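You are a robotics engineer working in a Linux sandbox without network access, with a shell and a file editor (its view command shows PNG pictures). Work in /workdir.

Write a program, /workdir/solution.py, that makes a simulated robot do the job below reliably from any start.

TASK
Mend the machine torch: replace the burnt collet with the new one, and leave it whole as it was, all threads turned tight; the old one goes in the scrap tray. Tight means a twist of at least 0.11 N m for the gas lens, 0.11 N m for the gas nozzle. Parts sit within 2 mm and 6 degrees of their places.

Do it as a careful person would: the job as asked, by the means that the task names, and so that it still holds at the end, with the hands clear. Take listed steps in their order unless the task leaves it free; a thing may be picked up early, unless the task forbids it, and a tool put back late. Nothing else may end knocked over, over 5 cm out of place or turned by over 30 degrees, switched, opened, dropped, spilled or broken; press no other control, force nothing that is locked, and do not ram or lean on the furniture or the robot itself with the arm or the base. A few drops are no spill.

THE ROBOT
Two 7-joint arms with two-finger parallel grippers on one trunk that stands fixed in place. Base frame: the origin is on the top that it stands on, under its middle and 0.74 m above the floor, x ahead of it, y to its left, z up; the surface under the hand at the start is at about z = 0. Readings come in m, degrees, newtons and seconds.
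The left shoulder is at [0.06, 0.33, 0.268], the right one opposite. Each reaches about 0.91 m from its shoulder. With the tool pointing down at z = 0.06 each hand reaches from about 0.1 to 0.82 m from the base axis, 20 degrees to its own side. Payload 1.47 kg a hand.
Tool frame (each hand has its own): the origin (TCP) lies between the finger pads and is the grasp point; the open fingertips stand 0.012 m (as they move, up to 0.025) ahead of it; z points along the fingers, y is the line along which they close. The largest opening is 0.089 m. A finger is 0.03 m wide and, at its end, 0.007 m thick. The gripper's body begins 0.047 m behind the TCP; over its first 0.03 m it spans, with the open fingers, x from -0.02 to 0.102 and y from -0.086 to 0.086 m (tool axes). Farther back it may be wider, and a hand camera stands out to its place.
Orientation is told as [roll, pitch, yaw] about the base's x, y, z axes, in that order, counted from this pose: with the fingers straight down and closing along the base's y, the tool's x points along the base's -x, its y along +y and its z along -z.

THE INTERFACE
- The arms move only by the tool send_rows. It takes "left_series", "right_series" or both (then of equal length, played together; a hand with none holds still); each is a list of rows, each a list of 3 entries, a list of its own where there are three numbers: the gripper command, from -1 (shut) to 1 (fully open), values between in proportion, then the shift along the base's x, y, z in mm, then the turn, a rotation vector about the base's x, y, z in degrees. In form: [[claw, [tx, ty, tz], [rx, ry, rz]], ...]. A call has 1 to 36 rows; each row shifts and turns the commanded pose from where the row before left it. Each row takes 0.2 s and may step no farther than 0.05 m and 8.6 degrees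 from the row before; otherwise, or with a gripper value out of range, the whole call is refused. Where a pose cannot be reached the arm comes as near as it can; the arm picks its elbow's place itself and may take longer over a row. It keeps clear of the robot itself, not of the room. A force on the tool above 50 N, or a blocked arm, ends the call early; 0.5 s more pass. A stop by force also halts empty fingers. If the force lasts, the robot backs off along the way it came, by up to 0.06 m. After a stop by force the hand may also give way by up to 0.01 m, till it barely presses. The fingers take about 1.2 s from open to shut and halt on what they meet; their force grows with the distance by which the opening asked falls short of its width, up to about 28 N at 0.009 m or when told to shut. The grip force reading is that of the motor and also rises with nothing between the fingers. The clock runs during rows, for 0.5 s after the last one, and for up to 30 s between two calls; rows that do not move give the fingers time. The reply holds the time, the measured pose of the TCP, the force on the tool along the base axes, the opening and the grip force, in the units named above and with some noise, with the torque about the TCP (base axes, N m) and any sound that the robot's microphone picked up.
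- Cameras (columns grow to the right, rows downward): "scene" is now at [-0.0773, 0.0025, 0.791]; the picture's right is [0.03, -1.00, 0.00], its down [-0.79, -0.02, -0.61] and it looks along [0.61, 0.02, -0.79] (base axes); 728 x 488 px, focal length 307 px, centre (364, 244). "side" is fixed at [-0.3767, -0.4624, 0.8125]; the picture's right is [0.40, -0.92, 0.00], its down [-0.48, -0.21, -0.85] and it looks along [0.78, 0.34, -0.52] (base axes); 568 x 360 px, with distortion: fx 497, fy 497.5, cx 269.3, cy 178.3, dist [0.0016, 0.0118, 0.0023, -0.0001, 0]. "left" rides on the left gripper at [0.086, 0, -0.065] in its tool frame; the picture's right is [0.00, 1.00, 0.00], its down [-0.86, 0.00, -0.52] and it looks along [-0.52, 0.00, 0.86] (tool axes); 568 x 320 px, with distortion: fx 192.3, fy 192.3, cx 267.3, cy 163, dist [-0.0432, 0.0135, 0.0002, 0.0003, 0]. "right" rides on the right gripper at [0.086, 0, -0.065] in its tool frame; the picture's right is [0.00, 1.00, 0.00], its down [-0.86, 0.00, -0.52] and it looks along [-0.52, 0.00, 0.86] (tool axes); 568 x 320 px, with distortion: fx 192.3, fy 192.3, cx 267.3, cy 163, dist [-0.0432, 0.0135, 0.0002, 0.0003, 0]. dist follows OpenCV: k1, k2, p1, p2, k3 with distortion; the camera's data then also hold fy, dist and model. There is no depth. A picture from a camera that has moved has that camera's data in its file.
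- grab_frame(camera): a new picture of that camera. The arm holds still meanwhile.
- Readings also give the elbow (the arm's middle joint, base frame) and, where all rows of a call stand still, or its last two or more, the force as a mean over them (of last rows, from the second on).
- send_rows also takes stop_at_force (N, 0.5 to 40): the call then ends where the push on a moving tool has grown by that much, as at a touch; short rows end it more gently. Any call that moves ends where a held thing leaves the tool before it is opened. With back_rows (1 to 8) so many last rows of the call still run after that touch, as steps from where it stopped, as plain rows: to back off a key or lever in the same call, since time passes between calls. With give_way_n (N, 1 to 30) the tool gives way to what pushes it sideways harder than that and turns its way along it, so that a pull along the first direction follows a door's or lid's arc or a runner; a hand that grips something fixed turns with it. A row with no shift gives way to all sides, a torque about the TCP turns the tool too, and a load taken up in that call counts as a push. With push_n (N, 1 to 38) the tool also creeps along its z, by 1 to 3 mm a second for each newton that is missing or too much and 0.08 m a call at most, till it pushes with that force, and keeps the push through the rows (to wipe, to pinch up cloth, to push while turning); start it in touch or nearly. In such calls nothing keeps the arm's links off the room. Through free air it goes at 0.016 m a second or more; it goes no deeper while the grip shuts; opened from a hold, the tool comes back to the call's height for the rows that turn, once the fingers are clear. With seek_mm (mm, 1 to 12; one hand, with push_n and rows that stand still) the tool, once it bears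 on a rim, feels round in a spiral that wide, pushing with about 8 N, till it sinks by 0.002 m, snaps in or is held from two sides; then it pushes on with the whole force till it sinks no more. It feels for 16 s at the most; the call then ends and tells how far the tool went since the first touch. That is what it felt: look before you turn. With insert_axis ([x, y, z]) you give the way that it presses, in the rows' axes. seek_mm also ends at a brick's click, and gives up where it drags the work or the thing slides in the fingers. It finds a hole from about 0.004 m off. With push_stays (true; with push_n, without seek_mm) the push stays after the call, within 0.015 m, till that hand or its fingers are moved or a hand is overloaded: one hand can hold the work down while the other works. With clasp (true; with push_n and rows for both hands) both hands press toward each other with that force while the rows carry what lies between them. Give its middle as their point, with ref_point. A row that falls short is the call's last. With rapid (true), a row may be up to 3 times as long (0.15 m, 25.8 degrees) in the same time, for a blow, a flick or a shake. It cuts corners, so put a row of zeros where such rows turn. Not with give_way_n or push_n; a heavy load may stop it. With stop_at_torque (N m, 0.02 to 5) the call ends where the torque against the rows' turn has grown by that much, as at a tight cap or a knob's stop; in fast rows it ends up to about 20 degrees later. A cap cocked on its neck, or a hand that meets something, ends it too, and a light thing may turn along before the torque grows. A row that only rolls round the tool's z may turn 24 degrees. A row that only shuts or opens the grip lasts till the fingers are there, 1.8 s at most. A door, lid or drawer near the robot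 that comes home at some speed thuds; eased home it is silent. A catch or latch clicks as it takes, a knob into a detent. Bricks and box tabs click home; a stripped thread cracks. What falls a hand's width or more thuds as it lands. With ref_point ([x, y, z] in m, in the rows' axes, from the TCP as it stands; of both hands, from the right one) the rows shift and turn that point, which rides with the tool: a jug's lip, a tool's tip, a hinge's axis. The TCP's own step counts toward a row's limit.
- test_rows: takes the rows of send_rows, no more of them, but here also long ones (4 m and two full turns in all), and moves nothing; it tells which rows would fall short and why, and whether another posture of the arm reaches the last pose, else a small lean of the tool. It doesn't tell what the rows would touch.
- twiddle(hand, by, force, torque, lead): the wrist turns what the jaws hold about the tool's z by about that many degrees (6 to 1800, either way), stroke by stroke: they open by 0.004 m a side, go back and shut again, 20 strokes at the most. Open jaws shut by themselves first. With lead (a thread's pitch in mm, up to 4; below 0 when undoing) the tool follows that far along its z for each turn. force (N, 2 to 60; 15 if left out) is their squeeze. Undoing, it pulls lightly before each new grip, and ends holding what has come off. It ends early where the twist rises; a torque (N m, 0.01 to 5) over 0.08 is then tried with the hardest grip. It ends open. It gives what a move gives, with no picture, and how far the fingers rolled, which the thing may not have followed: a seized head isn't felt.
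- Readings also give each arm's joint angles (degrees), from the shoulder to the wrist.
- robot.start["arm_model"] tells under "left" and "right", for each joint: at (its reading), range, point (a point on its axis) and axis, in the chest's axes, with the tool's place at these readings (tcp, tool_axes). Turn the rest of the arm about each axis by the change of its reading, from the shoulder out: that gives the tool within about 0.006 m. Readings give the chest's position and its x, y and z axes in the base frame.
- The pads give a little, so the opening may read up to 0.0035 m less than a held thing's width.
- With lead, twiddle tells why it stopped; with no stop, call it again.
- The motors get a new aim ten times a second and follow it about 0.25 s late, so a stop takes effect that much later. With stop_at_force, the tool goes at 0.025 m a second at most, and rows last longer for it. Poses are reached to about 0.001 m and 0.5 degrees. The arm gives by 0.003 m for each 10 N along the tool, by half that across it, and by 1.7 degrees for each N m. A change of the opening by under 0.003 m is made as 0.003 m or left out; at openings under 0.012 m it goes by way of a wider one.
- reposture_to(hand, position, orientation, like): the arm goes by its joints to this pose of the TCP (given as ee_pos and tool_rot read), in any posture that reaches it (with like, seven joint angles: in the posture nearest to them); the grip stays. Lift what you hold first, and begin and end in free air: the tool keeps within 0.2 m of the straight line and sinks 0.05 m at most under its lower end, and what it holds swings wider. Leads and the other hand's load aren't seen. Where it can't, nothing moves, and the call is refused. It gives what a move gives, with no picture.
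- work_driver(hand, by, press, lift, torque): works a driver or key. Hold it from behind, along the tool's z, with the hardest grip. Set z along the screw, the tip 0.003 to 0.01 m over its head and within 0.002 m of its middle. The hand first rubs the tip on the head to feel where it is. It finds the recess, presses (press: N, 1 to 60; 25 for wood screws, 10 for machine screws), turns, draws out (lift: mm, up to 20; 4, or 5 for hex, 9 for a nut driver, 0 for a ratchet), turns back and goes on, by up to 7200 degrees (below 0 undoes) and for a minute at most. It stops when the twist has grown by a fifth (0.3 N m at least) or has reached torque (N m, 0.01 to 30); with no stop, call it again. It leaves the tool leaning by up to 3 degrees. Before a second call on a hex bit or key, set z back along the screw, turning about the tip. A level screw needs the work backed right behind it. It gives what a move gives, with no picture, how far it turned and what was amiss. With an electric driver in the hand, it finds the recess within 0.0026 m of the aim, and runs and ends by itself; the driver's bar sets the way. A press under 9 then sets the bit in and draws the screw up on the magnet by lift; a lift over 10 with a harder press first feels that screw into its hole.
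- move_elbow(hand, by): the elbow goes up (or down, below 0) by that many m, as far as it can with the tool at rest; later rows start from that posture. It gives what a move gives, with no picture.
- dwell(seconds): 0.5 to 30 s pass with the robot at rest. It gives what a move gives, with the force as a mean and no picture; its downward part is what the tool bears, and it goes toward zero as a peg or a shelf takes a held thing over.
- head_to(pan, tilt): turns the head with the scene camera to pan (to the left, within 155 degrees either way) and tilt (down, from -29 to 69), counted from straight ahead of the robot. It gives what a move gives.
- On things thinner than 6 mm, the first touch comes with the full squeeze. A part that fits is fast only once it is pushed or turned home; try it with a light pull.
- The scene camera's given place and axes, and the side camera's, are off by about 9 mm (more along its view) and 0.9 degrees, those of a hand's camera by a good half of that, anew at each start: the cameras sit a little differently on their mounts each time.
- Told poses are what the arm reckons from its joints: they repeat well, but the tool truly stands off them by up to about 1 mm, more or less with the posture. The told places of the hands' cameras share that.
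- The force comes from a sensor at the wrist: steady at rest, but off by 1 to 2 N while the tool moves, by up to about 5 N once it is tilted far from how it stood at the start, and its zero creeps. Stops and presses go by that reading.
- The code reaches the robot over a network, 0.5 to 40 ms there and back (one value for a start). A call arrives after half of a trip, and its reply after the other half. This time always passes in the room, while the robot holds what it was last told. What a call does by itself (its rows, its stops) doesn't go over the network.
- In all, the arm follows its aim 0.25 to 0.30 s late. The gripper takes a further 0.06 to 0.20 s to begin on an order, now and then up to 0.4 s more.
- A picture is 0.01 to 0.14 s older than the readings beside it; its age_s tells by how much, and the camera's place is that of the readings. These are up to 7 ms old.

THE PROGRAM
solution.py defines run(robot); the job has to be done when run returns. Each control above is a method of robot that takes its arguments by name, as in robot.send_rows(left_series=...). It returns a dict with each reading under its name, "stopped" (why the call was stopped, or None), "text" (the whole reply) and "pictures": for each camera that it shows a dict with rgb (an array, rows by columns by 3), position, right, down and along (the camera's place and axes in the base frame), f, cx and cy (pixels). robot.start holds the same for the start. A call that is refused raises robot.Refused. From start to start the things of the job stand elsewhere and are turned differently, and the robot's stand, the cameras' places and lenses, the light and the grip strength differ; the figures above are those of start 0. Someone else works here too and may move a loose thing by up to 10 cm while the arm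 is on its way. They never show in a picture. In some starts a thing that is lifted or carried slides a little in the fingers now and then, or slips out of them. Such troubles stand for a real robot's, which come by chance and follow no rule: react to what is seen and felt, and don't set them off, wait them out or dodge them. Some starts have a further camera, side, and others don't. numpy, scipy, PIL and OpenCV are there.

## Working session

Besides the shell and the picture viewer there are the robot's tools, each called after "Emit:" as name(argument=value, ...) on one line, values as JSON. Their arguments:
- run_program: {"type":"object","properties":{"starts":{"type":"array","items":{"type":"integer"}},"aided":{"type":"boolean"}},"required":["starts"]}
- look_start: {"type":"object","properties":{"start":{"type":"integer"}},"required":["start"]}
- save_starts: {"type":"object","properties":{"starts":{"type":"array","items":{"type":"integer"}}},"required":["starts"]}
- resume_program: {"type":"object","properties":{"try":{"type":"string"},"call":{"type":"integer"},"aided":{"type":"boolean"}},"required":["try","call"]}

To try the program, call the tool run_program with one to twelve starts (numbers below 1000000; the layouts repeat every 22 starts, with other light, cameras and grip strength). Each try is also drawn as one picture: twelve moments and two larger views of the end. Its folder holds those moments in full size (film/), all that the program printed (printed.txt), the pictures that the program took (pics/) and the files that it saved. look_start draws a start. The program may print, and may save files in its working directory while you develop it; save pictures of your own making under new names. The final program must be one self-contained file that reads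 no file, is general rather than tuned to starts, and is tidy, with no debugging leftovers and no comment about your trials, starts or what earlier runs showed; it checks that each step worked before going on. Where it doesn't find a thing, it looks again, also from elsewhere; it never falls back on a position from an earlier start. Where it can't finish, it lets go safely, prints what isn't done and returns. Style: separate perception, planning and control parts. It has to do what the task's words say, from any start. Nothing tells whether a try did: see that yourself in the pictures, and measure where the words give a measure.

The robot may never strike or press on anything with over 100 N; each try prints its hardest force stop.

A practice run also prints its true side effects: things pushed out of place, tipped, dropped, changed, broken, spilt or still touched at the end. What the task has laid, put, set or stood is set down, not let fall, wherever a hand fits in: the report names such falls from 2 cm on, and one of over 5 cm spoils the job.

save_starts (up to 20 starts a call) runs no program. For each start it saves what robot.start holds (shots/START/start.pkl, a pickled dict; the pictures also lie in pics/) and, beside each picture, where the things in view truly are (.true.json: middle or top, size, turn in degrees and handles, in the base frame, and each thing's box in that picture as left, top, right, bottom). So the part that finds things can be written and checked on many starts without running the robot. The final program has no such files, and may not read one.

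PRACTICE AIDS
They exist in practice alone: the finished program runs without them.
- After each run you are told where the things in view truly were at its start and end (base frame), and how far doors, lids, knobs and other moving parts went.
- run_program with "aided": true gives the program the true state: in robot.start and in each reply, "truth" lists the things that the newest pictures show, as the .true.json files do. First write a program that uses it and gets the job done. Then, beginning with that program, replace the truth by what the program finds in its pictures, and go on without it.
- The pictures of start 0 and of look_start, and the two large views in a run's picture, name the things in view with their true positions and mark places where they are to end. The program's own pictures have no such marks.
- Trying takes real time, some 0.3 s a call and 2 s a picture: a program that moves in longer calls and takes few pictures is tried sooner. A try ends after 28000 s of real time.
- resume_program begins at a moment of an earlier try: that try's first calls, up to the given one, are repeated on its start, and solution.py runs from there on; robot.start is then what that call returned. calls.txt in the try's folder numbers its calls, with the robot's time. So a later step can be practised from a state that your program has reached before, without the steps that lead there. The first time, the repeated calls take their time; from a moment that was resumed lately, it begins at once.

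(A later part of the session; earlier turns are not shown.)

View /tmp/m.png

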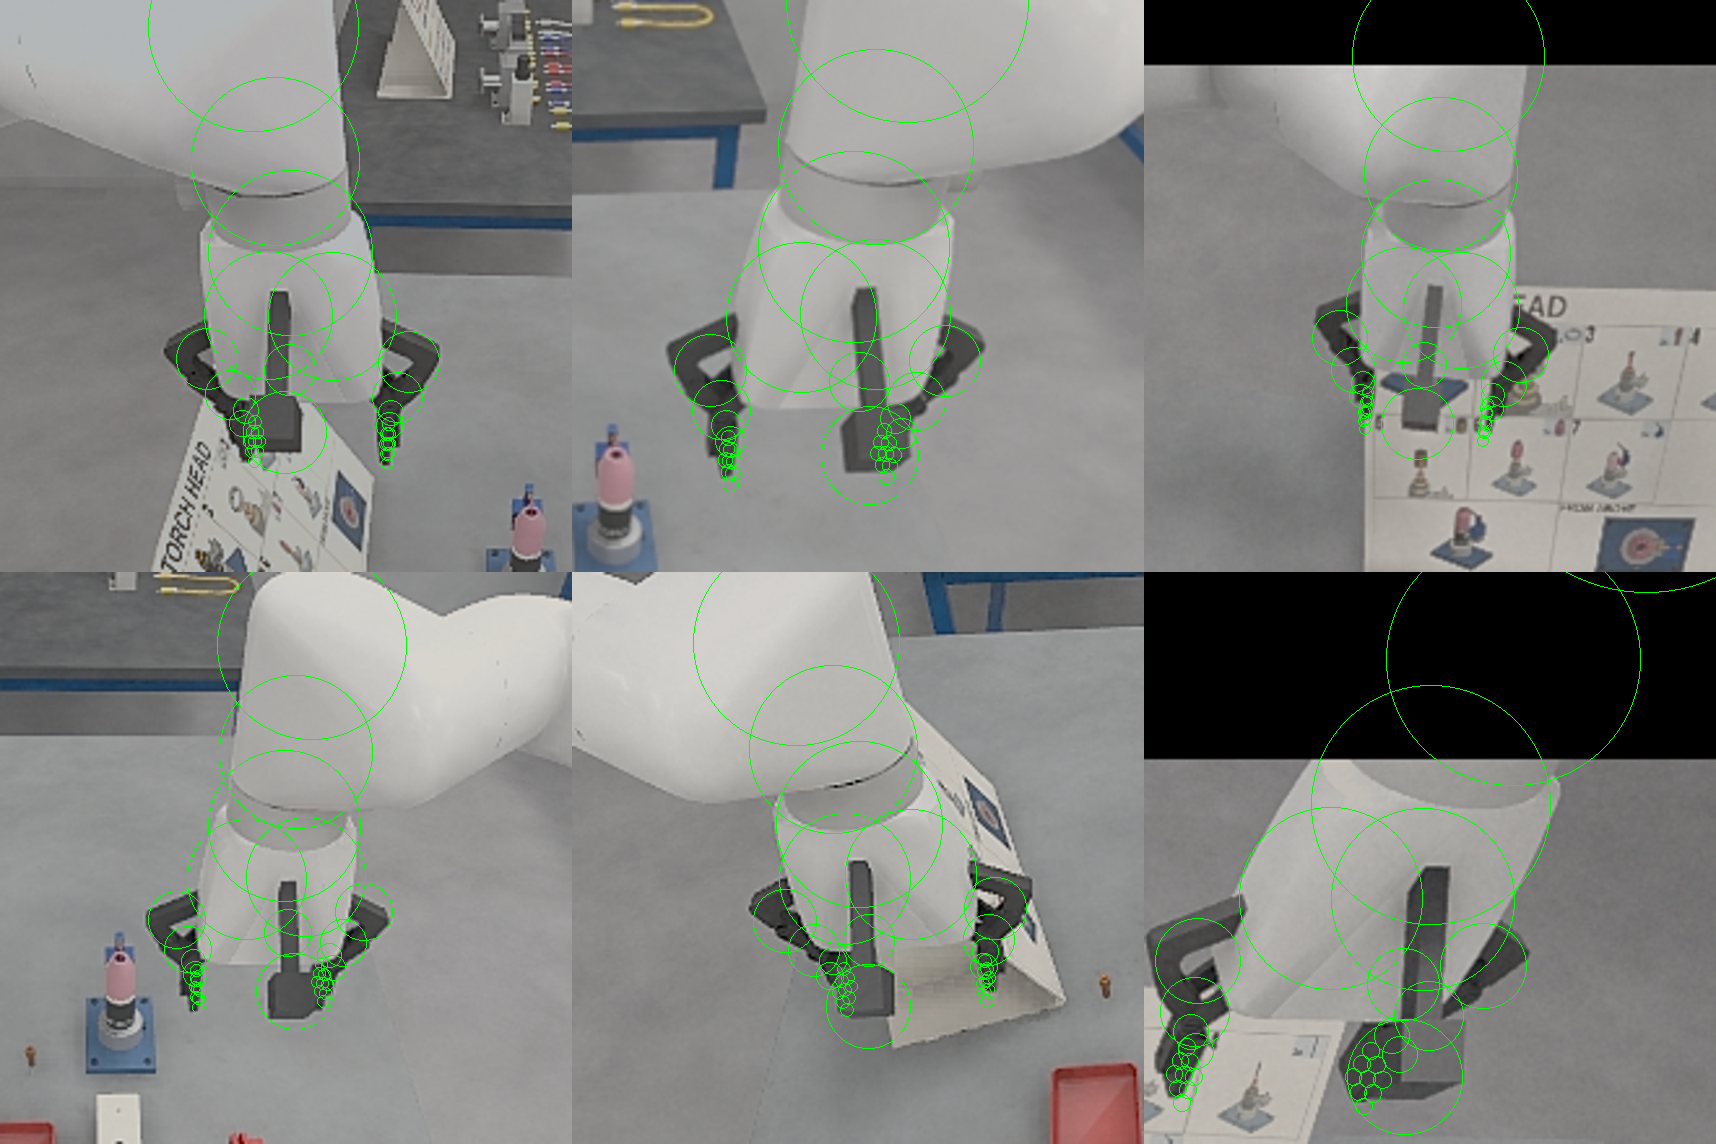

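```bash
cd /workdir && wc -l src/* dev/*.py && cat dev/build.sh && cat src/a_head* src/b_shapes* src/c_things*
```

```text
    25 src/a_head.py
    88 src/b_shapes.py
   190 src/c_things.py
   154 src/d_view.py
   169 src/e_fit.py
   263 src/f_eyes.py
   228 src/g_plan.py
   134 src/h_arm.py
   356 src/i_job.py
    67 dev/aided.py
    28 dev/base.py
    37 dev/cam.py
    22 dev/cases.py
    23 dev/drop.py
    27 dev/dry.py
    11 dev/e1.py
    12 dev/e10.py
     6 dev/e11.py
    13 dev/e12.py
    17 dev/e13.py
    18 dev/e14.py
    17 dev/e15.py
    19 dev/e2.py
    32 dev/e3.py
    23 dev/e4.py
     7 dev/e5.py
    19 dev/e6.py
    12 dev/e7.py
    17 dev/e8.py
    21 dev/e9.py
     9 dev/edit.py
    50 dev/harn.py
    19 dev/hook_break.py
    13 dev/kin.py
    61 dev/lib.py
    74 dev/log.py
    21 dev/mont.py
   100 dev/new_fit.py
     9 dev/sheet.py
     8 dev/tq.py
    15 dev/truths.py
    46 dev/zoo.py
  2480 total
#!/bin/bash
cd /workdir; cat src/*.py "$@" > solution.py; python3 -c "import ast;ast.parse(open('solution.py').read())"
"""Replace the burnt collet of a machine torch.

The torch is taken apart from the top (wire guide, gas nozzle, gas lens, electrode,
collet) and built up again in the order of its leaflet. The file has five parts:
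the shapes of things, perception, planning, control, and the job itself.
Lengths are in metres and angles in degrees.
"""
from dataclasses import dataclass, field, replace
from functools import cached_property

import cv2
import numpy as np
from scipy.optimize import least_squares
from scipy.spatial import ConvexHull
from scipy.spatial.transform import Rotation


class Trouble(Exception):
    """A step has failed, and trying it again has not helped."""


class Setback(Exception):
    """A step has failed, but may work from its beginning again."""


# ----------------------------------------------------------------------------
# Shapes
# ----------------------------------------------------------------------------

UP = np.array([0.0, 0.0, 1.0])


def turn(axis, degrees):
    """The rotation matrix of a turn about the x, y or z axis."""
    c, s = np.cos(np.radians(degrees)), np.sin(np.radians(degrees))
    i, j = {"x": (1, 2), "y": (2, 0), "z": (0, 1)}[axis]
    matrix = np.eye(3)
    matrix[i, i], matrix[i, j], matrix[j, i], matrix[j, j] = c, -s, s, c
    return matrix


def wrap(degrees):
    return (degrees + 180.0) % 360.0 - 180.0


def heading(vector):
    return float(np.degrees(np.arctan2(vector[1], vector[0])))


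def apart(a, b):
    """The level distance between two points."""
    return float(np.hypot(a[0] - b[0], a[1] - b[1]))


class Pose:
    """A place and three axes. Calling it carries points out of its frame."""

    def __init__(self, place=(0.0, 0.0, 0.0), axes=None):
        self.place = np.array(place, float)
        self.axes = np.eye(3) if axes is None else np.array(axes, float)

    @classmethod
    def level(cls, x, y, z=0.0, yaw=0.0):
        return cls((x, y, z), turn("z", yaw))

    def __call__(self, points):
        return np.asarray(points, float) @ self.axes.T + self.place

    def __mul__(self, other):
        return Pose(self(other.place), self.axes @ other.axes)

    def inverse(self):
        return Pose(-self.place @ self.axes, self.axes.T)

    def shifted(self, shift):
        return Pose(self.place + shift, self.axes)

    def raised(self, height):
        return self.shifted(height * UP)

    @property
    def yaw(self):
        return heading(self.axes[:, 0])


def upright(pose):
    return pose.axes[2, 2] > 0.9


def block(xs, ys, zs):
    """The corners of a box. Every shape is a list of such convex pieces."""
    return np.array([(x, y, z) for x in xs for y in ys for z in zs], float)


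def lathed(*profile, sides=32):
    """A convex piece of revolution about z, from its (radius, height) pairs."""
    angles = np.arange(sides) * 2 * np.pi / sides
    ring = np.column_stack([np.cos(angles), np.sin(angles)])
    return np.vstack([np.column_stack([r * ring, np.full(sides, z)]) for r, z in profile])


def rod(start, end, radius):
    """A round bar between two points of the x-z plane."""
    (x0, z0), (x1, z1) = start, end
    length = np.hypot(x1 - x0, z1 - z0)
    lean = np.degrees(np.arctan2(x1 - x0, z1 - z0))
    return Pose((x0, 0, z0), turn("y", lean))(lathed((radius, 0), (radius, length), sides=12))


def placed(shape, pose):
    return [pose(piece) for piece in shape]


def disc(radius, x, z):
    return lathed((radius, z), sides=16) + (x, 0, 0)


@dataclass(frozen=True, eq=False)
class Thing:
    """A thing in its own frame: the origin in the middle of its foot, z up."""
    name: str
    painted: dict           # its pieces by their colour, the main colour first
    plain: tuple = ()       # pieces whose colour tells nothing
    marks: dict = field(default_factory=dict)   # flat patches on its top, by their colour
    symmetry: float = 360   # the turn after which it looks the same; 0 if it is round

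    @property
    def colour(self):
        return next(iter(self.painted))

    @cached_property
    def shape(self):
        return [piece for pieces in self.painted.values() for piece in pieces] + list(self.plain)

    @cached_property
    def areas(self):
        """The mean silhouette of each piece of the main colour."""
        return np.array([ConvexHull(piece).area / 4 for piece in self.painted[self.colour]])

    @cached_property
    def middle(self):
        middles = [(piece.min(0) + piece.max(0)) / 2 for piece in self.painted[self.colour]]
        return np.average(middles, axis=0, weights=self.areas)

    @cached_property
    def height(self):
        return float(np.vstack(self.shape)[:, 2].max())

    @cached_property
    def faces(self):
        return [np.unique(ConvexHull(piece).equations.round(6), axis=0) for piece in self.shape]

    @cached_property
    def skin(self):
        """For each colour: points strewn evenly over its surface, and their outward normals."""
        hulls = {colour: [ConvexHull(piece) for piece in pieces] for colour, pieces in self.painted.items()}
        sizes = {colour: np.sqrt(sum(hull.area for hull in hulls[colour])) for colour in hulls}
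        skin = {}
        for colour, size in sizes.items():
            corners = np.vstack([hull.points[hull.simplices] for hull in hulls[colour]])
            sides = corners[:, 1:] - corners[:, :1]
            ends = np.cumsum(np.linalg.norm(np.cross(sides[:, 0], sides[:, 1]), axis=1))
            count = int(400 * size / sum(sizes.values()))   # so a small colour counts for more than its area
            faces = np.searchsorted(ends, (np.arange(count) + 0.5) * ends[-1] / count)
            shares = np.outer(np.arange(count), (0.7549, 0.5698)) % 1
            shares = np.where(shares.sum(1, keepdims=True) > 1, 1 - shares, shares)
            points = corners[faces, 0] + (shares[..., None] * sides[faces]).sum(1)
            normals = np.vstack([hull.equations[:, :3] for hull in hulls[colour]])[faces]
            for point, normal, gap in zip(points, normals, self.distance(points + 0.0002 * normals)):
                marks = [mark for mark, discs in self.marks.items() for flat in discs
                         if np.linalg.norm(point - flat.mean(0)) < np.ptp(flat[:, 0]) / 2]
                if gap > 0:
                    skin.setdefault(marks[0] if marks else colour, []).append((point, normal))
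        return {colour: np.swapaxes(pairs, 0, 1) for colour, pairs in skin.items()}

    def distance(self, points):
        """How far each point of its own frame lies outside it, never overstated."""
        return np.min([(points @ faces[:, :3].T + faces[:, 3]).max(1) for faces in self.faces], axis=0)


@dataclass(frozen=True, eq=False)
class Part(Thing):
    """A thing that belongs on the torch."""
    symmetry: float = 0
    seat: tuple = ()        # its origin in the torch's frame
    width: float = 0.0      # between the fingers
    pinch: float = 0.0      # the fingertips' height over its foot in an upright grasp
    upper: float = 0.023    # how far from its foot it is taken when it lies
    entry: float = 0.0      # how far over its seat it is free to move sideways
    thread: float = 0.0     # the length of its thread
    sides: tuple = (turn("y", 90),)     # how it is turned when it lies

    def span(self, direction):
        return float(np.ptp(np.vstack(self.painted[self.colour]) @ direction))

    def top(self, pose):
        return float(pose(np.vstack(self.shape))[:, 2].max())

    def bottom(self, pose):
        return float(pose(np.vstack(self.shape))[:, 2].min())


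THREAD_PITCH = 0.0015
COLLET = [lathed((0.0031, 0), (0.0043, 0.0012), (0.0043, 0.021)), lathed((0.0064, 0.021), (0.0064, 0.031))]
GUIDE = Part("wire guide",
             {"navy": [block((-0.012, 0.012), (-0.018, 0.018), (0, 0.026)),
                       block((-0.0044, 0.0059), (-0.005, 0.005), (0.026, 0.056))],
              "brass": [rod((-0.005, 0.0527), (-0.0235, 0.061), 0.003)]},
             (rod((0.013, 0.0445), (0.006, 0.0477), 0.003), rod((-0.0235, 0.061), (-0.0385, 0.068), 0.002)),
             symmetry=360, seat=(0.047, 0, 0.085), width=0.036, pinch=0.010, entry=0.017,
             sides=(turn("y", 90), turn("y", -69), turn("x", 90), turn("x", -90)))
NOZZLE = Part("gas nozzle", {"pink": [lathed((0.018, 0), (0.018, 0.0374), (0.0105, 0.054))]},
              marks={"dark": [disc(0.007, 0, 0.054)]},
              seat=(0, 0, 0.091), width=0.036, pinch=0.011, entry=0.062, thread=0.0045)
LENS = Part("gas lens", {"brass": [lathed((0.011, 0), (0.011, 0.026))]}, (lathed((0.0095, 0.025), (0.0095, 0.026)),),
            {"grey": [disc(0.0095, 0, 0.026)]}, seat=(0, 0, 0.099), width=0.022, pinch=0.006, entry=0.054, thread=0.0045)
ELECTRODE = Part("electrode", {"dim": [lathed((0.001, 0), (0.002, 0.0013), (0.002, 0.033), sides=12),
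                                       lathed((0.002, 0.033), (0.002, 0.060), (0.0003, 0.067), sides=12)]},
                 seat=(0, 0, 0.085), width=0.004, pinch=0.040, upper=0.050, entry=0.032)
ELECTRODE_BAND = Thing("electrode's band", {"violet": [lathed((0.0017, 0.001), (0.002, 0.005), sides=12)]})
BARE_ELECTRODE = Thing("bare electrode", {**ELECTRODE_BAND.painted,
                                          "wiry": [lathed((0.0015, 0.005), (0.0015, 0.062), sides=12)]})
OLD_COLLET = Part("burnt collet", {"dark": COLLET},
                  seat=(0, 0, 0.086), width=0.0127, pinch=0.0225, upper=0.027, entry=0.020, sides=(turn("y", 84),))
NEW_COLLET = replace(OLD_COLLET, name="new collet", painted={"copper": COLLET})

# The torch without its loose parts, on its plate; x points to the wire guide's bracket.
TORCH = Thing("torch",
              {"blue": [np.vstack([block((-0.060, 0.070), (-0.045, 0.045), (0, 0.0104)),
                                   block((-0.0584, 0.0684), (-0.0434, 0.0434), (0.012,))])],
               "brass": [lathed((0.014, 0.091), (0.014, 0.098)), lathed((0.008, 0.098), (0.008, 0.106))]},
              (lathed((0.028, 0.012), (0.028, 0.036)), lathed((0.019, 0.036), (0.019, 0.091)),
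               block((0.015, 0.060), (-0.013, 0.013), (0.068, 0.078)),
               block((0.034, 0.060), (-0.019, 0.019), (0.078, 0.085))))
HOLDER = Thing("spares holder", {"cream": [block((-0.075, 0.075), (-0.025, 0.025), (0, 0.030))]},
               marks={"dim": [disc(0.003, 0.05, 0.030), disc(0.005, 0, 0.030), disc(0.005, -0.05, 0.030)]},
               symmetry=180)
TRAY = Thing("scrap tray",
             {"red": [block((-0.060, 0.060), (-0.045, 0.045), (0, 0.004)),
                      *(block((0.056 * side, 0.060 * side), (-0.045, 0.045), (0, 0.025)) for side in (-1, 1)),
                      *(block((-0.060, 0.060), (0.041 * side, 0.045 * side), (0, 0.025)) for side in (-1, 1))]},
             symmetry=180)
SLOTTED_BLOCK = Thing("slotted block", {"red": [block((-0.028, 0.028), (-0.020, 0.020), (0, 0.027))]}, symmetry=180)
LEAFLET = Thing("leaflet",
                {"paper": [np.vstack([block((-0.21, 0.21), (-0.096, -0.093), (0,)),
                                      block((-0.21, 0.21), (0.042, 0.046), (0.265,))]),
                           block((-0.21, 0.21), (-0.093, 0.096), (0, 0.003))]})
HEAD_POST = Thing("head post", {"dark": [lathed((0.065, 0), (0.065, 0.02), sides=12),
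                                         lathed((0.035, 0), (0.035, 0.8), sides=12)]})
ARM_FOOT = Thing("arm's foot", {"white": [lathed((0.07, 0), (0.07, 0.2), sides=12)]})
HOLE_DEPTH = 0.024
GROUNDS = {None: 0.0, TRAY: 0.004, TORCH: 0.012, HOLDER: 0.030}     # the height at which each bears a loose part


def torch_with(parts):
    """The torch with these parts in their seats, as one thing."""
    painted, plain = {colour: list(pieces) for colour, pieces in TORCH.painted.items()}, list(TORCH.plain)
    for part in parts:
        plain += placed(part.plain, Pose(part.seat))
        for colour, pieces in part.painted.items():
            (painted.setdefault(colour, []) if colour in HUES else plain).extend(placed(pieces, Pose(part.seat)))
    return Thing("torch", painted, tuple(plain))


class World(dict):
    """The pose of each thing that is not in a hand."""

    def without(self, *things):
        return {thing: pose for thing, pose in self.items() if thing not in things}

    def seat(self, part):
        return self[TORCH] * Pose(part.seat)

    def small_hole(self):
        """The electrode's pose in the holder."""
        return self[HOLDER] * Pose((0.05, 0, HOLDER.height - HOLE_DEPTH))

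    def bearer(self, place):
        """The thing that this place lies in or over; None for the bare bench."""
        for thing in (TORCH, HOLDER, TRAY):
            if thing in self and np.all(np.abs(self[thing].inverse()(place) - thing.shape[0].mean(0))[:2]
                                        < np.ptp(thing.shape[0], axis=0)[:2] / 2):
                return thing
        return None

    def socket(self, pose):
        """The thing that holds a part with this pose on a seat or in a hole; None if the part is loose."""
        bearer, height = self.bearer(pose.place), pose.place[2]
        return bearer if (bearer is TORCH and height > 0.05) or (bearer is HOLDER and height < 0.02) else None

    def riders(self, thing):
        return [part for part, pose in self.items() if isinstance(part, Part) and self.bearer(pose.place) is thing]

    def fitted(self):
        return [part for part in self.riders(TORCH) if self.socket(self[part])]

    def move(self, thing, pose):
        """Notes a thing's new pose; the parts that it bears go with it."""
        for part in self.riders(thing):
            self[part] = pose * self[thing].inverse() * self[part]
        self[thing] = pose
```

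```bash
cd /workdir && cat src/d_view* src/e_fit*
```

```text
# ----------------------------------------------------------------------------
# Perception
# ----------------------------------------------------------------------------

# For each colour: its hue, the tolerance of the hue, and the least and most saturation.
HUES = {"pink": (346, 14, 0.17, 0.55), "red": (2, 10, 0.4, 2), "copper": (22, 10, 0.3, 2),
        "brass": (42, 11, 0.3, 2), "blue": (216, 22, 0.3, 0.7), "navy": (218, 22, 0.58, 2),
        "violet": (235, 14, 0.25, 2)}


def balanced(rgb):
    """The picture scaled so that the grey bench, which fills most of it, is (1, 1, 1)."""
    image = np.asarray(rgb, np.float32)
    pixels = image[::3, ::3].reshape(-1, 3) + 1.0
    pixels = pixels[pixels.mean(1) > 0.5 * np.median(pixels.mean(1))]
    tint = pixels / pixels.mean(1, keepdims=True)
    grey = np.abs(tint - 1).max(1) < 0.2
    if np.count_nonzero(grey) > 100:
        pixels = pixels[grey & (tint[:, 2] >= np.median(tint[grey, 2]))]
    return image / np.median(pixels, axis=0)


def colour_score(image, colour):
    """For each pixel of a balanced picture, a number that is over 0 where it has this colour."""
    smooth = cv2.GaussianBlur(image, (0, 0), 0.6)
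    hue, saturation, value = cv2.split(cv2.cvtColor(smooth, cv2.COLOR_RGB2HSV))
    chroma = saturation * value
    if colour == "cream":
        red, green, blue = cv2.split(cv2.GaussianBlur(image, (0, 0), 0.9) + 0.02)
        tint = (np.minimum(red, green) - blue) / green + 0.07 * np.clip(value - 1.1, 0, 0.6)  # highlights pale
        return np.minimum.reduce([(tint - 0.045) / 0.03, (0.25 - saturation) / 0.1, (value - 0.5) / 0.2])
    if colour == "paper":  # cream, with whatever is printed on it
        score = colour_score(image, "cream")
        sheets = cv2.morphologyEx((score > 0).astype(np.uint8), cv2.MORPH_OPEN, np.ones((2, 2), np.uint8))
        borders, _ = cv2.findContours(sheets, cv2.RETR_EXTERNAL, cv2.CHAIN_APPROX_SIMPLE)
        return np.maximum(score, cv2.erode(cv2.drawContours(sheets, borders, -1, 1, cv2.FILLED), None) - 0.5)
    if colour == "grey":
        return (0.2 - saturation) / 0.15
    if colour == "dark":
        return np.minimum((0.55 - value) / 0.2, (0.26 - chroma) / 0.08)
    if colour == "dim":  # narrow, and darker than what is round it
        red, _, blue = cv2.split(smooth)
        around = cv2.morphologyEx(red, cv2.MORPH_CLOSE, np.ones((13, 13), np.uint8))
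        return np.minimum((0.8 - red / (around + 0.01)) / 0.2, (0.2 - red + blue) / 0.08)
    if colour == "wiry":  # narrow, and darker than what is round it or glinting
        red = smooth[..., 0]
        around = cv2.medianBlur(np.clip(100 * red, 0, 255).astype(np.uint8), 11) / np.float32(100)
        return (cv2.GaussianBlur(np.abs(red - around), (0, 0), 0.8) / (around + 0.2) - 0.05) / 0.08
    middle, tolerance, least, most = HUES[colour]
    return np.minimum.reduce([(tolerance - np.abs(wrap(hue - middle))) / 5, (chroma - 0.09) / 0.06,
                              (saturation - least) / 0.15, (most - saturation) / 0.15])


class View:
    """A picture with its camera. `mount` is the camera's shift and turn from where it is told."""

    def __init__(self, picture, mount=None, own=()):
        self.image = balanced(picture["rgb"])
        axes = np.column_stack([picture["right"], picture["down"], picture["along"]])
        self.told = Pose(picture["position"], Rotation.from_matrix(axes).as_matrix())
        self.focal = np.array([picture["f"], picture.get("fy", picture["f"])])
        self.centre = np.array([picture["cx"], picture["cy"]])
        self.distortion = np.array(picture.get("dist", np.zeros(5)), float)
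        self.own = list(own)
        self.masks = {}
        self.remount(np.zeros(6) if mount is None else mount)

    def remount(self, mount):
        self.camera = self.told * Pose(mount[:3], Rotation.from_rotvec(mount[3:]).as_matrix())

    def depth(self, points):
        return (np.asarray(points) - self.camera.place) @ self.camera.axes[:, 2]

    def project(self, points):
        local = (np.atleast_2d(points) - self.camera.place) @ self.camera.axes
        flat = np.clip(local[:, :2] / np.maximum(local[:, 2:], 1e-3), -3, 3)
        x, y = flat.T
        k1, k2, p1, p2, k3 = self.distortion
        r2 = x * x + y * y
        swell = 1 + r2 * (k1 + r2 * (k2 + r2 * k3))
        bent = np.column_stack([x * swell + 2 * p1 * x * y + p2 * (r2 + 2 * x * x),
                                y * swell + 2 * p2 * x * y + p1 * (r2 + 2 * y * y)])
        return bent * self.focal + self.centre

    def lift(self, pixels, height):
        """Where the rays of these pixels meet the level plane at this height."""
        bent = (np.reshape(pixels, (-1, 1, 2)) - self.centre) / self.focal
        flat = cv2.undistortPoints(bent, np.eye(3), self.distortion).reshape(-1, 2)
        rays = np.column_stack([flat, np.ones(len(flat))]) @ self.camera.axes.T
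        reach = (height - self.camera.place[2]) / np.minimum(rays[:, 2:], -1e-3)
        return self.camera.place + rays * reach

    def covers(self, pixels, margin=0):
        rows, columns = self.image.shape[:2]
        return np.all((pixels >= margin) & (pixels <= np.array([columns, rows]) - 1 - margin), axis=-1)

    def mask(self, colour):
        """How much each pixel, from 0 to 1, is of this colour."""
        if colour not in self.masks:
            self.masks[colour] = np.clip(colour_score(self.image, colour) + 0.5, 0, 1).astype(np.float32)
        return self.masks[colour]

    def blobs(self, colour):
        """The middle and the area of each patch of this colour."""
        _, _, sizes, middles = cv2.connectedComponentsWithStats((self.mask(colour) > 0.5).astype(np.uint8))
        return [(middle, area) for middle, area in zip(middles[1:], sizes[1:, cv2.CC_STAT_AREA]) if area > 3]

    def stencil(self, pieces, window):
        """The part of each pixel that these pieces cover, within (left, top, right, bottom)."""
        left, top, right, bottom = window
        if not pieces:
            return np.zeros((bottom - top, right - left), np.float32)
        fine = 3 if (right - left) * (bottom - top) < 10000 else 1
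        sheet = np.zeros(((bottom - top) * fine, (right - left) * fine), np.uint8)
        for piece in pieces:
            piece = piece[self.depth(piece) > 0.01]
            if len(piece) > 2:
                pixels = (self.project(piece) - (left, top) + 0.5) * fine - 0.5
                corners = np.round(np.clip(pixels, -2e4, 2e4) * 16).astype(np.int32)
                cv2.fillConvexPoly(sheet, cv2.convexHull(corners), 255, shift=4)
        return cv2.resize(sheet, (right - left, bottom - top), interpolation=cv2.INTER_AREA) / np.float32(255)

    def window(self, pieces, margin, whole=False):
        """The rectangle round these pieces, `whole` or cut to the picture; None if they are out of it."""
        points = np.vstack(pieces)
        if self.depth(points).min() < 0.01:
            return None
        pixels, size = self.project(points), np.array(self.image.shape[1::-1])
        low, high = np.floor(pixels.min(0) - margin).astype(int), np.ceil(pixels.max(0) + margin).astype(int)
        if np.any(np.minimum(high, size) - np.maximum(low, 0) < 3):
            return None
        border = size // 4 if whole else 0
        return (*np.maximum(low, -border), *np.minimum(high, size + border))

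    def showing(self, thing, pose, window):
        """The thing's pieces, placed, if any of it may fall in this window."""
        pieces = placed(thing.shape, pose)
        pixels = self.project(np.vstack(pieces))
        return pieces if np.all(pixels.max(0) > window[:2]) and np.all(pixels.min(0) < window[2:]) else []


def sample(image, pixels):
    """The image's values at a two-dimensional array of pixel positions."""
    pixels = pixels.astype(np.float32)
    return cv2.remap(image, pixels[..., 0], pixels[..., 1], cv2.INTER_CUBIC, borderMode=cv2.BORDER_REPLICATE)


def crop(image, window):
    """This rectangle of the image, with zeros where it reaches beyond it."""
    left, top, right, bottom = window
    shift = np.float32([[1, 0, -left], [0, 1, -top]])
    return cv2.warpAffine(image, shift, (int(right - left), int(bottom - top)), flags=cv2.INTER_NEAREST)


def pieces_of(things):
    return [piece for thing, pose in things.items() for piece in placed(thing.shape, pose)]


def patches_of(thing):
    """Its (colour, pieces) pairs, with the flat marks last."""
    return [*thing.painted.items(), *thing.marks.items()]


def hiding(view, piece, others):
    """Those of the other pieces that may hide some of this one from the camera, which is above them all."""
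    away = (piece.mean(0) - view.camera.place) * (1, 1, 0)
    low, far = piece[:, 2].min() + 0.0005, (piece @ away).max()
    return [other for other in others if other[:, 2].max() > low and (other @ away).min() < far]


def unlike(thing, pieces, pose):
    """The thing's pieces other than these, placed."""
    return placed([piece for piece in thing.shape if not any(piece is own for own in pieces)], pose)


def likeness(view, thing, pose, others, slack=0.0):
    """How well the thing's colours fill its silhouette and end there, within `slack` of this pose.

    Returns the likeness from 0 to 1, the weight that it deserves, and where the thing fits best.
    """
    middle = pose(thing.middle)
    depth = view.depth(middle)
    reach = int(np.ceil(slack * view.focal[0] / max(depth, 0.05)))
    frame = view.window(placed(thing.shape, pose), 4, whole=True)
    if frame is None or not view.covers(view.project(middle)[0], -reach - 10):
        return 0.0, 0.0, pose
    wide = np.add(frame, (-reach, -reach, reach, reach))
    inside = crop(np.ones(view.image.shape[:2], np.float32), wide)
    neighbours = [piece for other in others.items() for piece in view.showing(*other, wide)]
    scores, weights = [], []
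    for colour, pieces in patches_of(thing):
        alike = [piece for other, at in others.items() for piece in placed(other.painted.get(colour, ()), at)]
        free = inside * (1 - view.stencil(view.own + alike, wide))
        covers = neighbours + unlike(thing, pieces, pose)
        whole = [(piece, view.stencil([piece], frame)) for piece in placed(pieces, pose)]
        drawn = np.max([cut * (1 - view.stencil(hiding(view, piece, covers), frame)) for piece, cut in whole], axis=0)
        around, seen = cv2.dilate(drawn, np.ones((7, 7), np.uint8)), crop(view.mask(colour), wide) * free
        shared, due, found = (cv2.matchTemplate(a, b, cv2.TM_CCORR)
                              for a, b in ((seen, drawn), (free, drawn), (seen, around)))
        scores.append(shared / (due + found - shared + 1.0))
        weights.append(np.sqrt(np.clip(due, 0, 400)) * (1.0 if not weights else 0.5))
        if len(weights) == 1:
            shown = due / (np.max([cut for _, cut in whole], axis=0).sum() + 1e-6)
    total = np.sum(weights, axis=0) + 1e-6
    score = np.sum(np.multiply(scores, weights), axis=0) / total
    offsets = np.hypot(*(np.indices(score.shape) - reach)) / max(reach, 1)
    row, column = np.unravel_index(np.argmax(score * np.minimum(2 * shown, 1) - 0.05 * offsets), score.shape)
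    best = view.lift(view.project(middle) + (column - reach, row - reach), middle[2])[0]
    weight = weights[0][row, column] / 20 * np.clip(2 * shown[row, column] - 0.4, 0, 1)
    return float(score[row, column]), float(weight), pose.shifted(best - middle)


def within(pixels, hull, margin):
    """Which pixels lie in this convex polygon, grown by the margin."""
    edges = np.roll(hull, -1, 0) - hull
    normals = np.column_stack([edges[:, 1], -edges[:, 0]])
    normals /= np.linalg.norm(normals, axis=1, keepdims=True) + 1e-9
    return np.all(pixels @ normals.T - (hull * normals).sum(1) < margin, axis=1)


def hull_of(view, piece):
    pixels = view.project(piece)
    order = cv2.convexHull(pixels.astype(np.float32), returnPoints=False)[:, 0]
    return order, pixels[order]


def outline(view, shape, pose, others):
    """Points on the shape's visible outline, in its own frame, and their normals in the picture."""
    pieces = placed(shape, pose)
    if view.window(pieces, 0) is None:
        return np.zeros((0, 3)), np.zeros((0, 2))
    hulls = [hull_of(view, piece) for piece in pieces]
    points, normals = [], []
    for piece, there, (order, hull) in zip(shape, pieces, hulls):
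        edges = np.roll(hull, -1, 0) - hull
        lengths = np.linalg.norm(edges, axis=1) + 1e-9
        ends = np.cumsum(lengths)
        stations = np.arange(0.5, ends[-1], max(1.0, ends[-1] / 160))
        k = np.searchsorted(ends, stations)
        share = (1 - (ends[k] - stations) / lengths[k])[:, None]
        spots = piece[order[k]] * (1 - share) + piece[np.roll(order, -1)[k]] * share
        facing = np.column_stack([edges[k, 1], -edges[k, 0]]) / lengths[k, None]
        pixels = view.project(pose(spots))
        shown = view.covers(pixels, 4)
        for _, other in hulls:
            if other is not hull:
                shown &= ~within(pixels + 0.7 * facing, other, 0.0)
        for cover in hiding(view, there, others) + view.own:
            if view.window([cover], 2) is not None:
                shown &= ~within(pixels + facing, hull_of(view, cover)[1], 1.0)
        points.append(spots[shown])
        normals.append(facing[shown])
    return np.vstack(points), np.vstack(normals)


def edge_offsets(view, colour, pixels, normals, reach):
    """How far along each normal the colour's edge lies, and whether there is one."""
    steps = np.arange(-reach - 2.0, reach + 2.01, 0.25)
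    lines = pixels[:, None] + steps[:, None] * normals[:, None]
    strength = sample(view.mask(colour), lines)
    if reach > 2:
        profile, least = strength, 0.3
    else:
        colours = sample(view.image, lines)
        contrast = colours[:, np.abs(steps + 2) < 1].mean(1) - colours[:, np.abs(steps - 2) < 1].mean(1)
        contrast /= np.linalg.norm(contrast, axis=1, keepdims=True) + 1e-6
        profile, least = (colours * contrast[:, None]).sum(2), 0.08
    fall = profile[:, :-6] - profile[:, 6:]
    middles = steps[3:-3]
    best = np.argmax(fall * (np.abs(middles) <= reach) * (1 - 0.4 * (middles / reach) ** 2), axis=1)
    best = np.clip(best, 1, len(middles) - 2)
    rows = np.arange(len(best))
    before, peak, after = fall[rows, best - 1], fall[rows, best], fall[rows, best + 1]
    nudge = np.clip(0.5 * (before - after) / np.minimum(before - 2 * peak + after, -1e-6), -1, 1)
    inside = strength[rows, np.maximum(best - 4, 0)]
    return middles[best] + 0.25 * nudge, (peak > least) & (inside > 0.3)


def fit_outline(views, thing, pose_from, spread, others, reaches, mount_from=None):
    """The unknowns that lay a thing's outline on the edges in the views, and the share of it that found one.

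    `pose_from` makes the thing's pose from the unknowns, and `mount_from` the cameras' mount;
    `spread` is how far each unknown may stray from zero.
    """
    spread, patches, neighbours = np.array(spread, float), patches_of(thing), pieces_of(others)
    state = np.zeros(len(spread) + len(patches))  # the unknowns, then how much blur swells each patch

    def settle(state):
        unknowns = spread * state[:len(spread)]
        for view in views if mount_from else ():
            view.remount(mount_from(unknowns))
        return unknowns, pose_from(unknowns)

    def misses(state, matches):
        pose = settle(state)[1]
        return np.concatenate([((view.project(pose(points)) - edges) * normals).sum(1) + 0.5 * state[len(spread) + k]
                               for view, k, points, normals, edges in matches])

    share = 0.0
    for reach in reaches:
        pose, matches, total = settle(state)[1], [], 0
        for k, (colour, shape) in enumerate(patches):
            covers = neighbours + unlike(thing, shape, pose)
            for view in views:
                points, normals = outline(view, shape, pose, covers)
                if len(points):
                    pixels = view.project(pose(points))
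                    offsets, found = edge_offsets(view, colour, pixels, normals, reach)
                    edges = pixels + offsets[:, None] * normals
                    matches.append((view, k, points[found], normals[found], edges[found]))
                    total += len(points)
        if sum(len(match[2]) for match in matches) < 10:
            return settle(state)[0], 0.0

        def cost(state):
            gaps = misses(state, matches) / (0.2 * reach)
            return np.concatenate([np.sign(gaps) * np.sqrt(np.log1p(gaps ** 2)), state])

        state = least_squares(cost, state, method="lm", max_nfev=12 * (len(state) + 1)).x
        share = np.count_nonzero(np.abs(misses(state, matches)) < 0.7) / total
    return settle(state)[0], share
```

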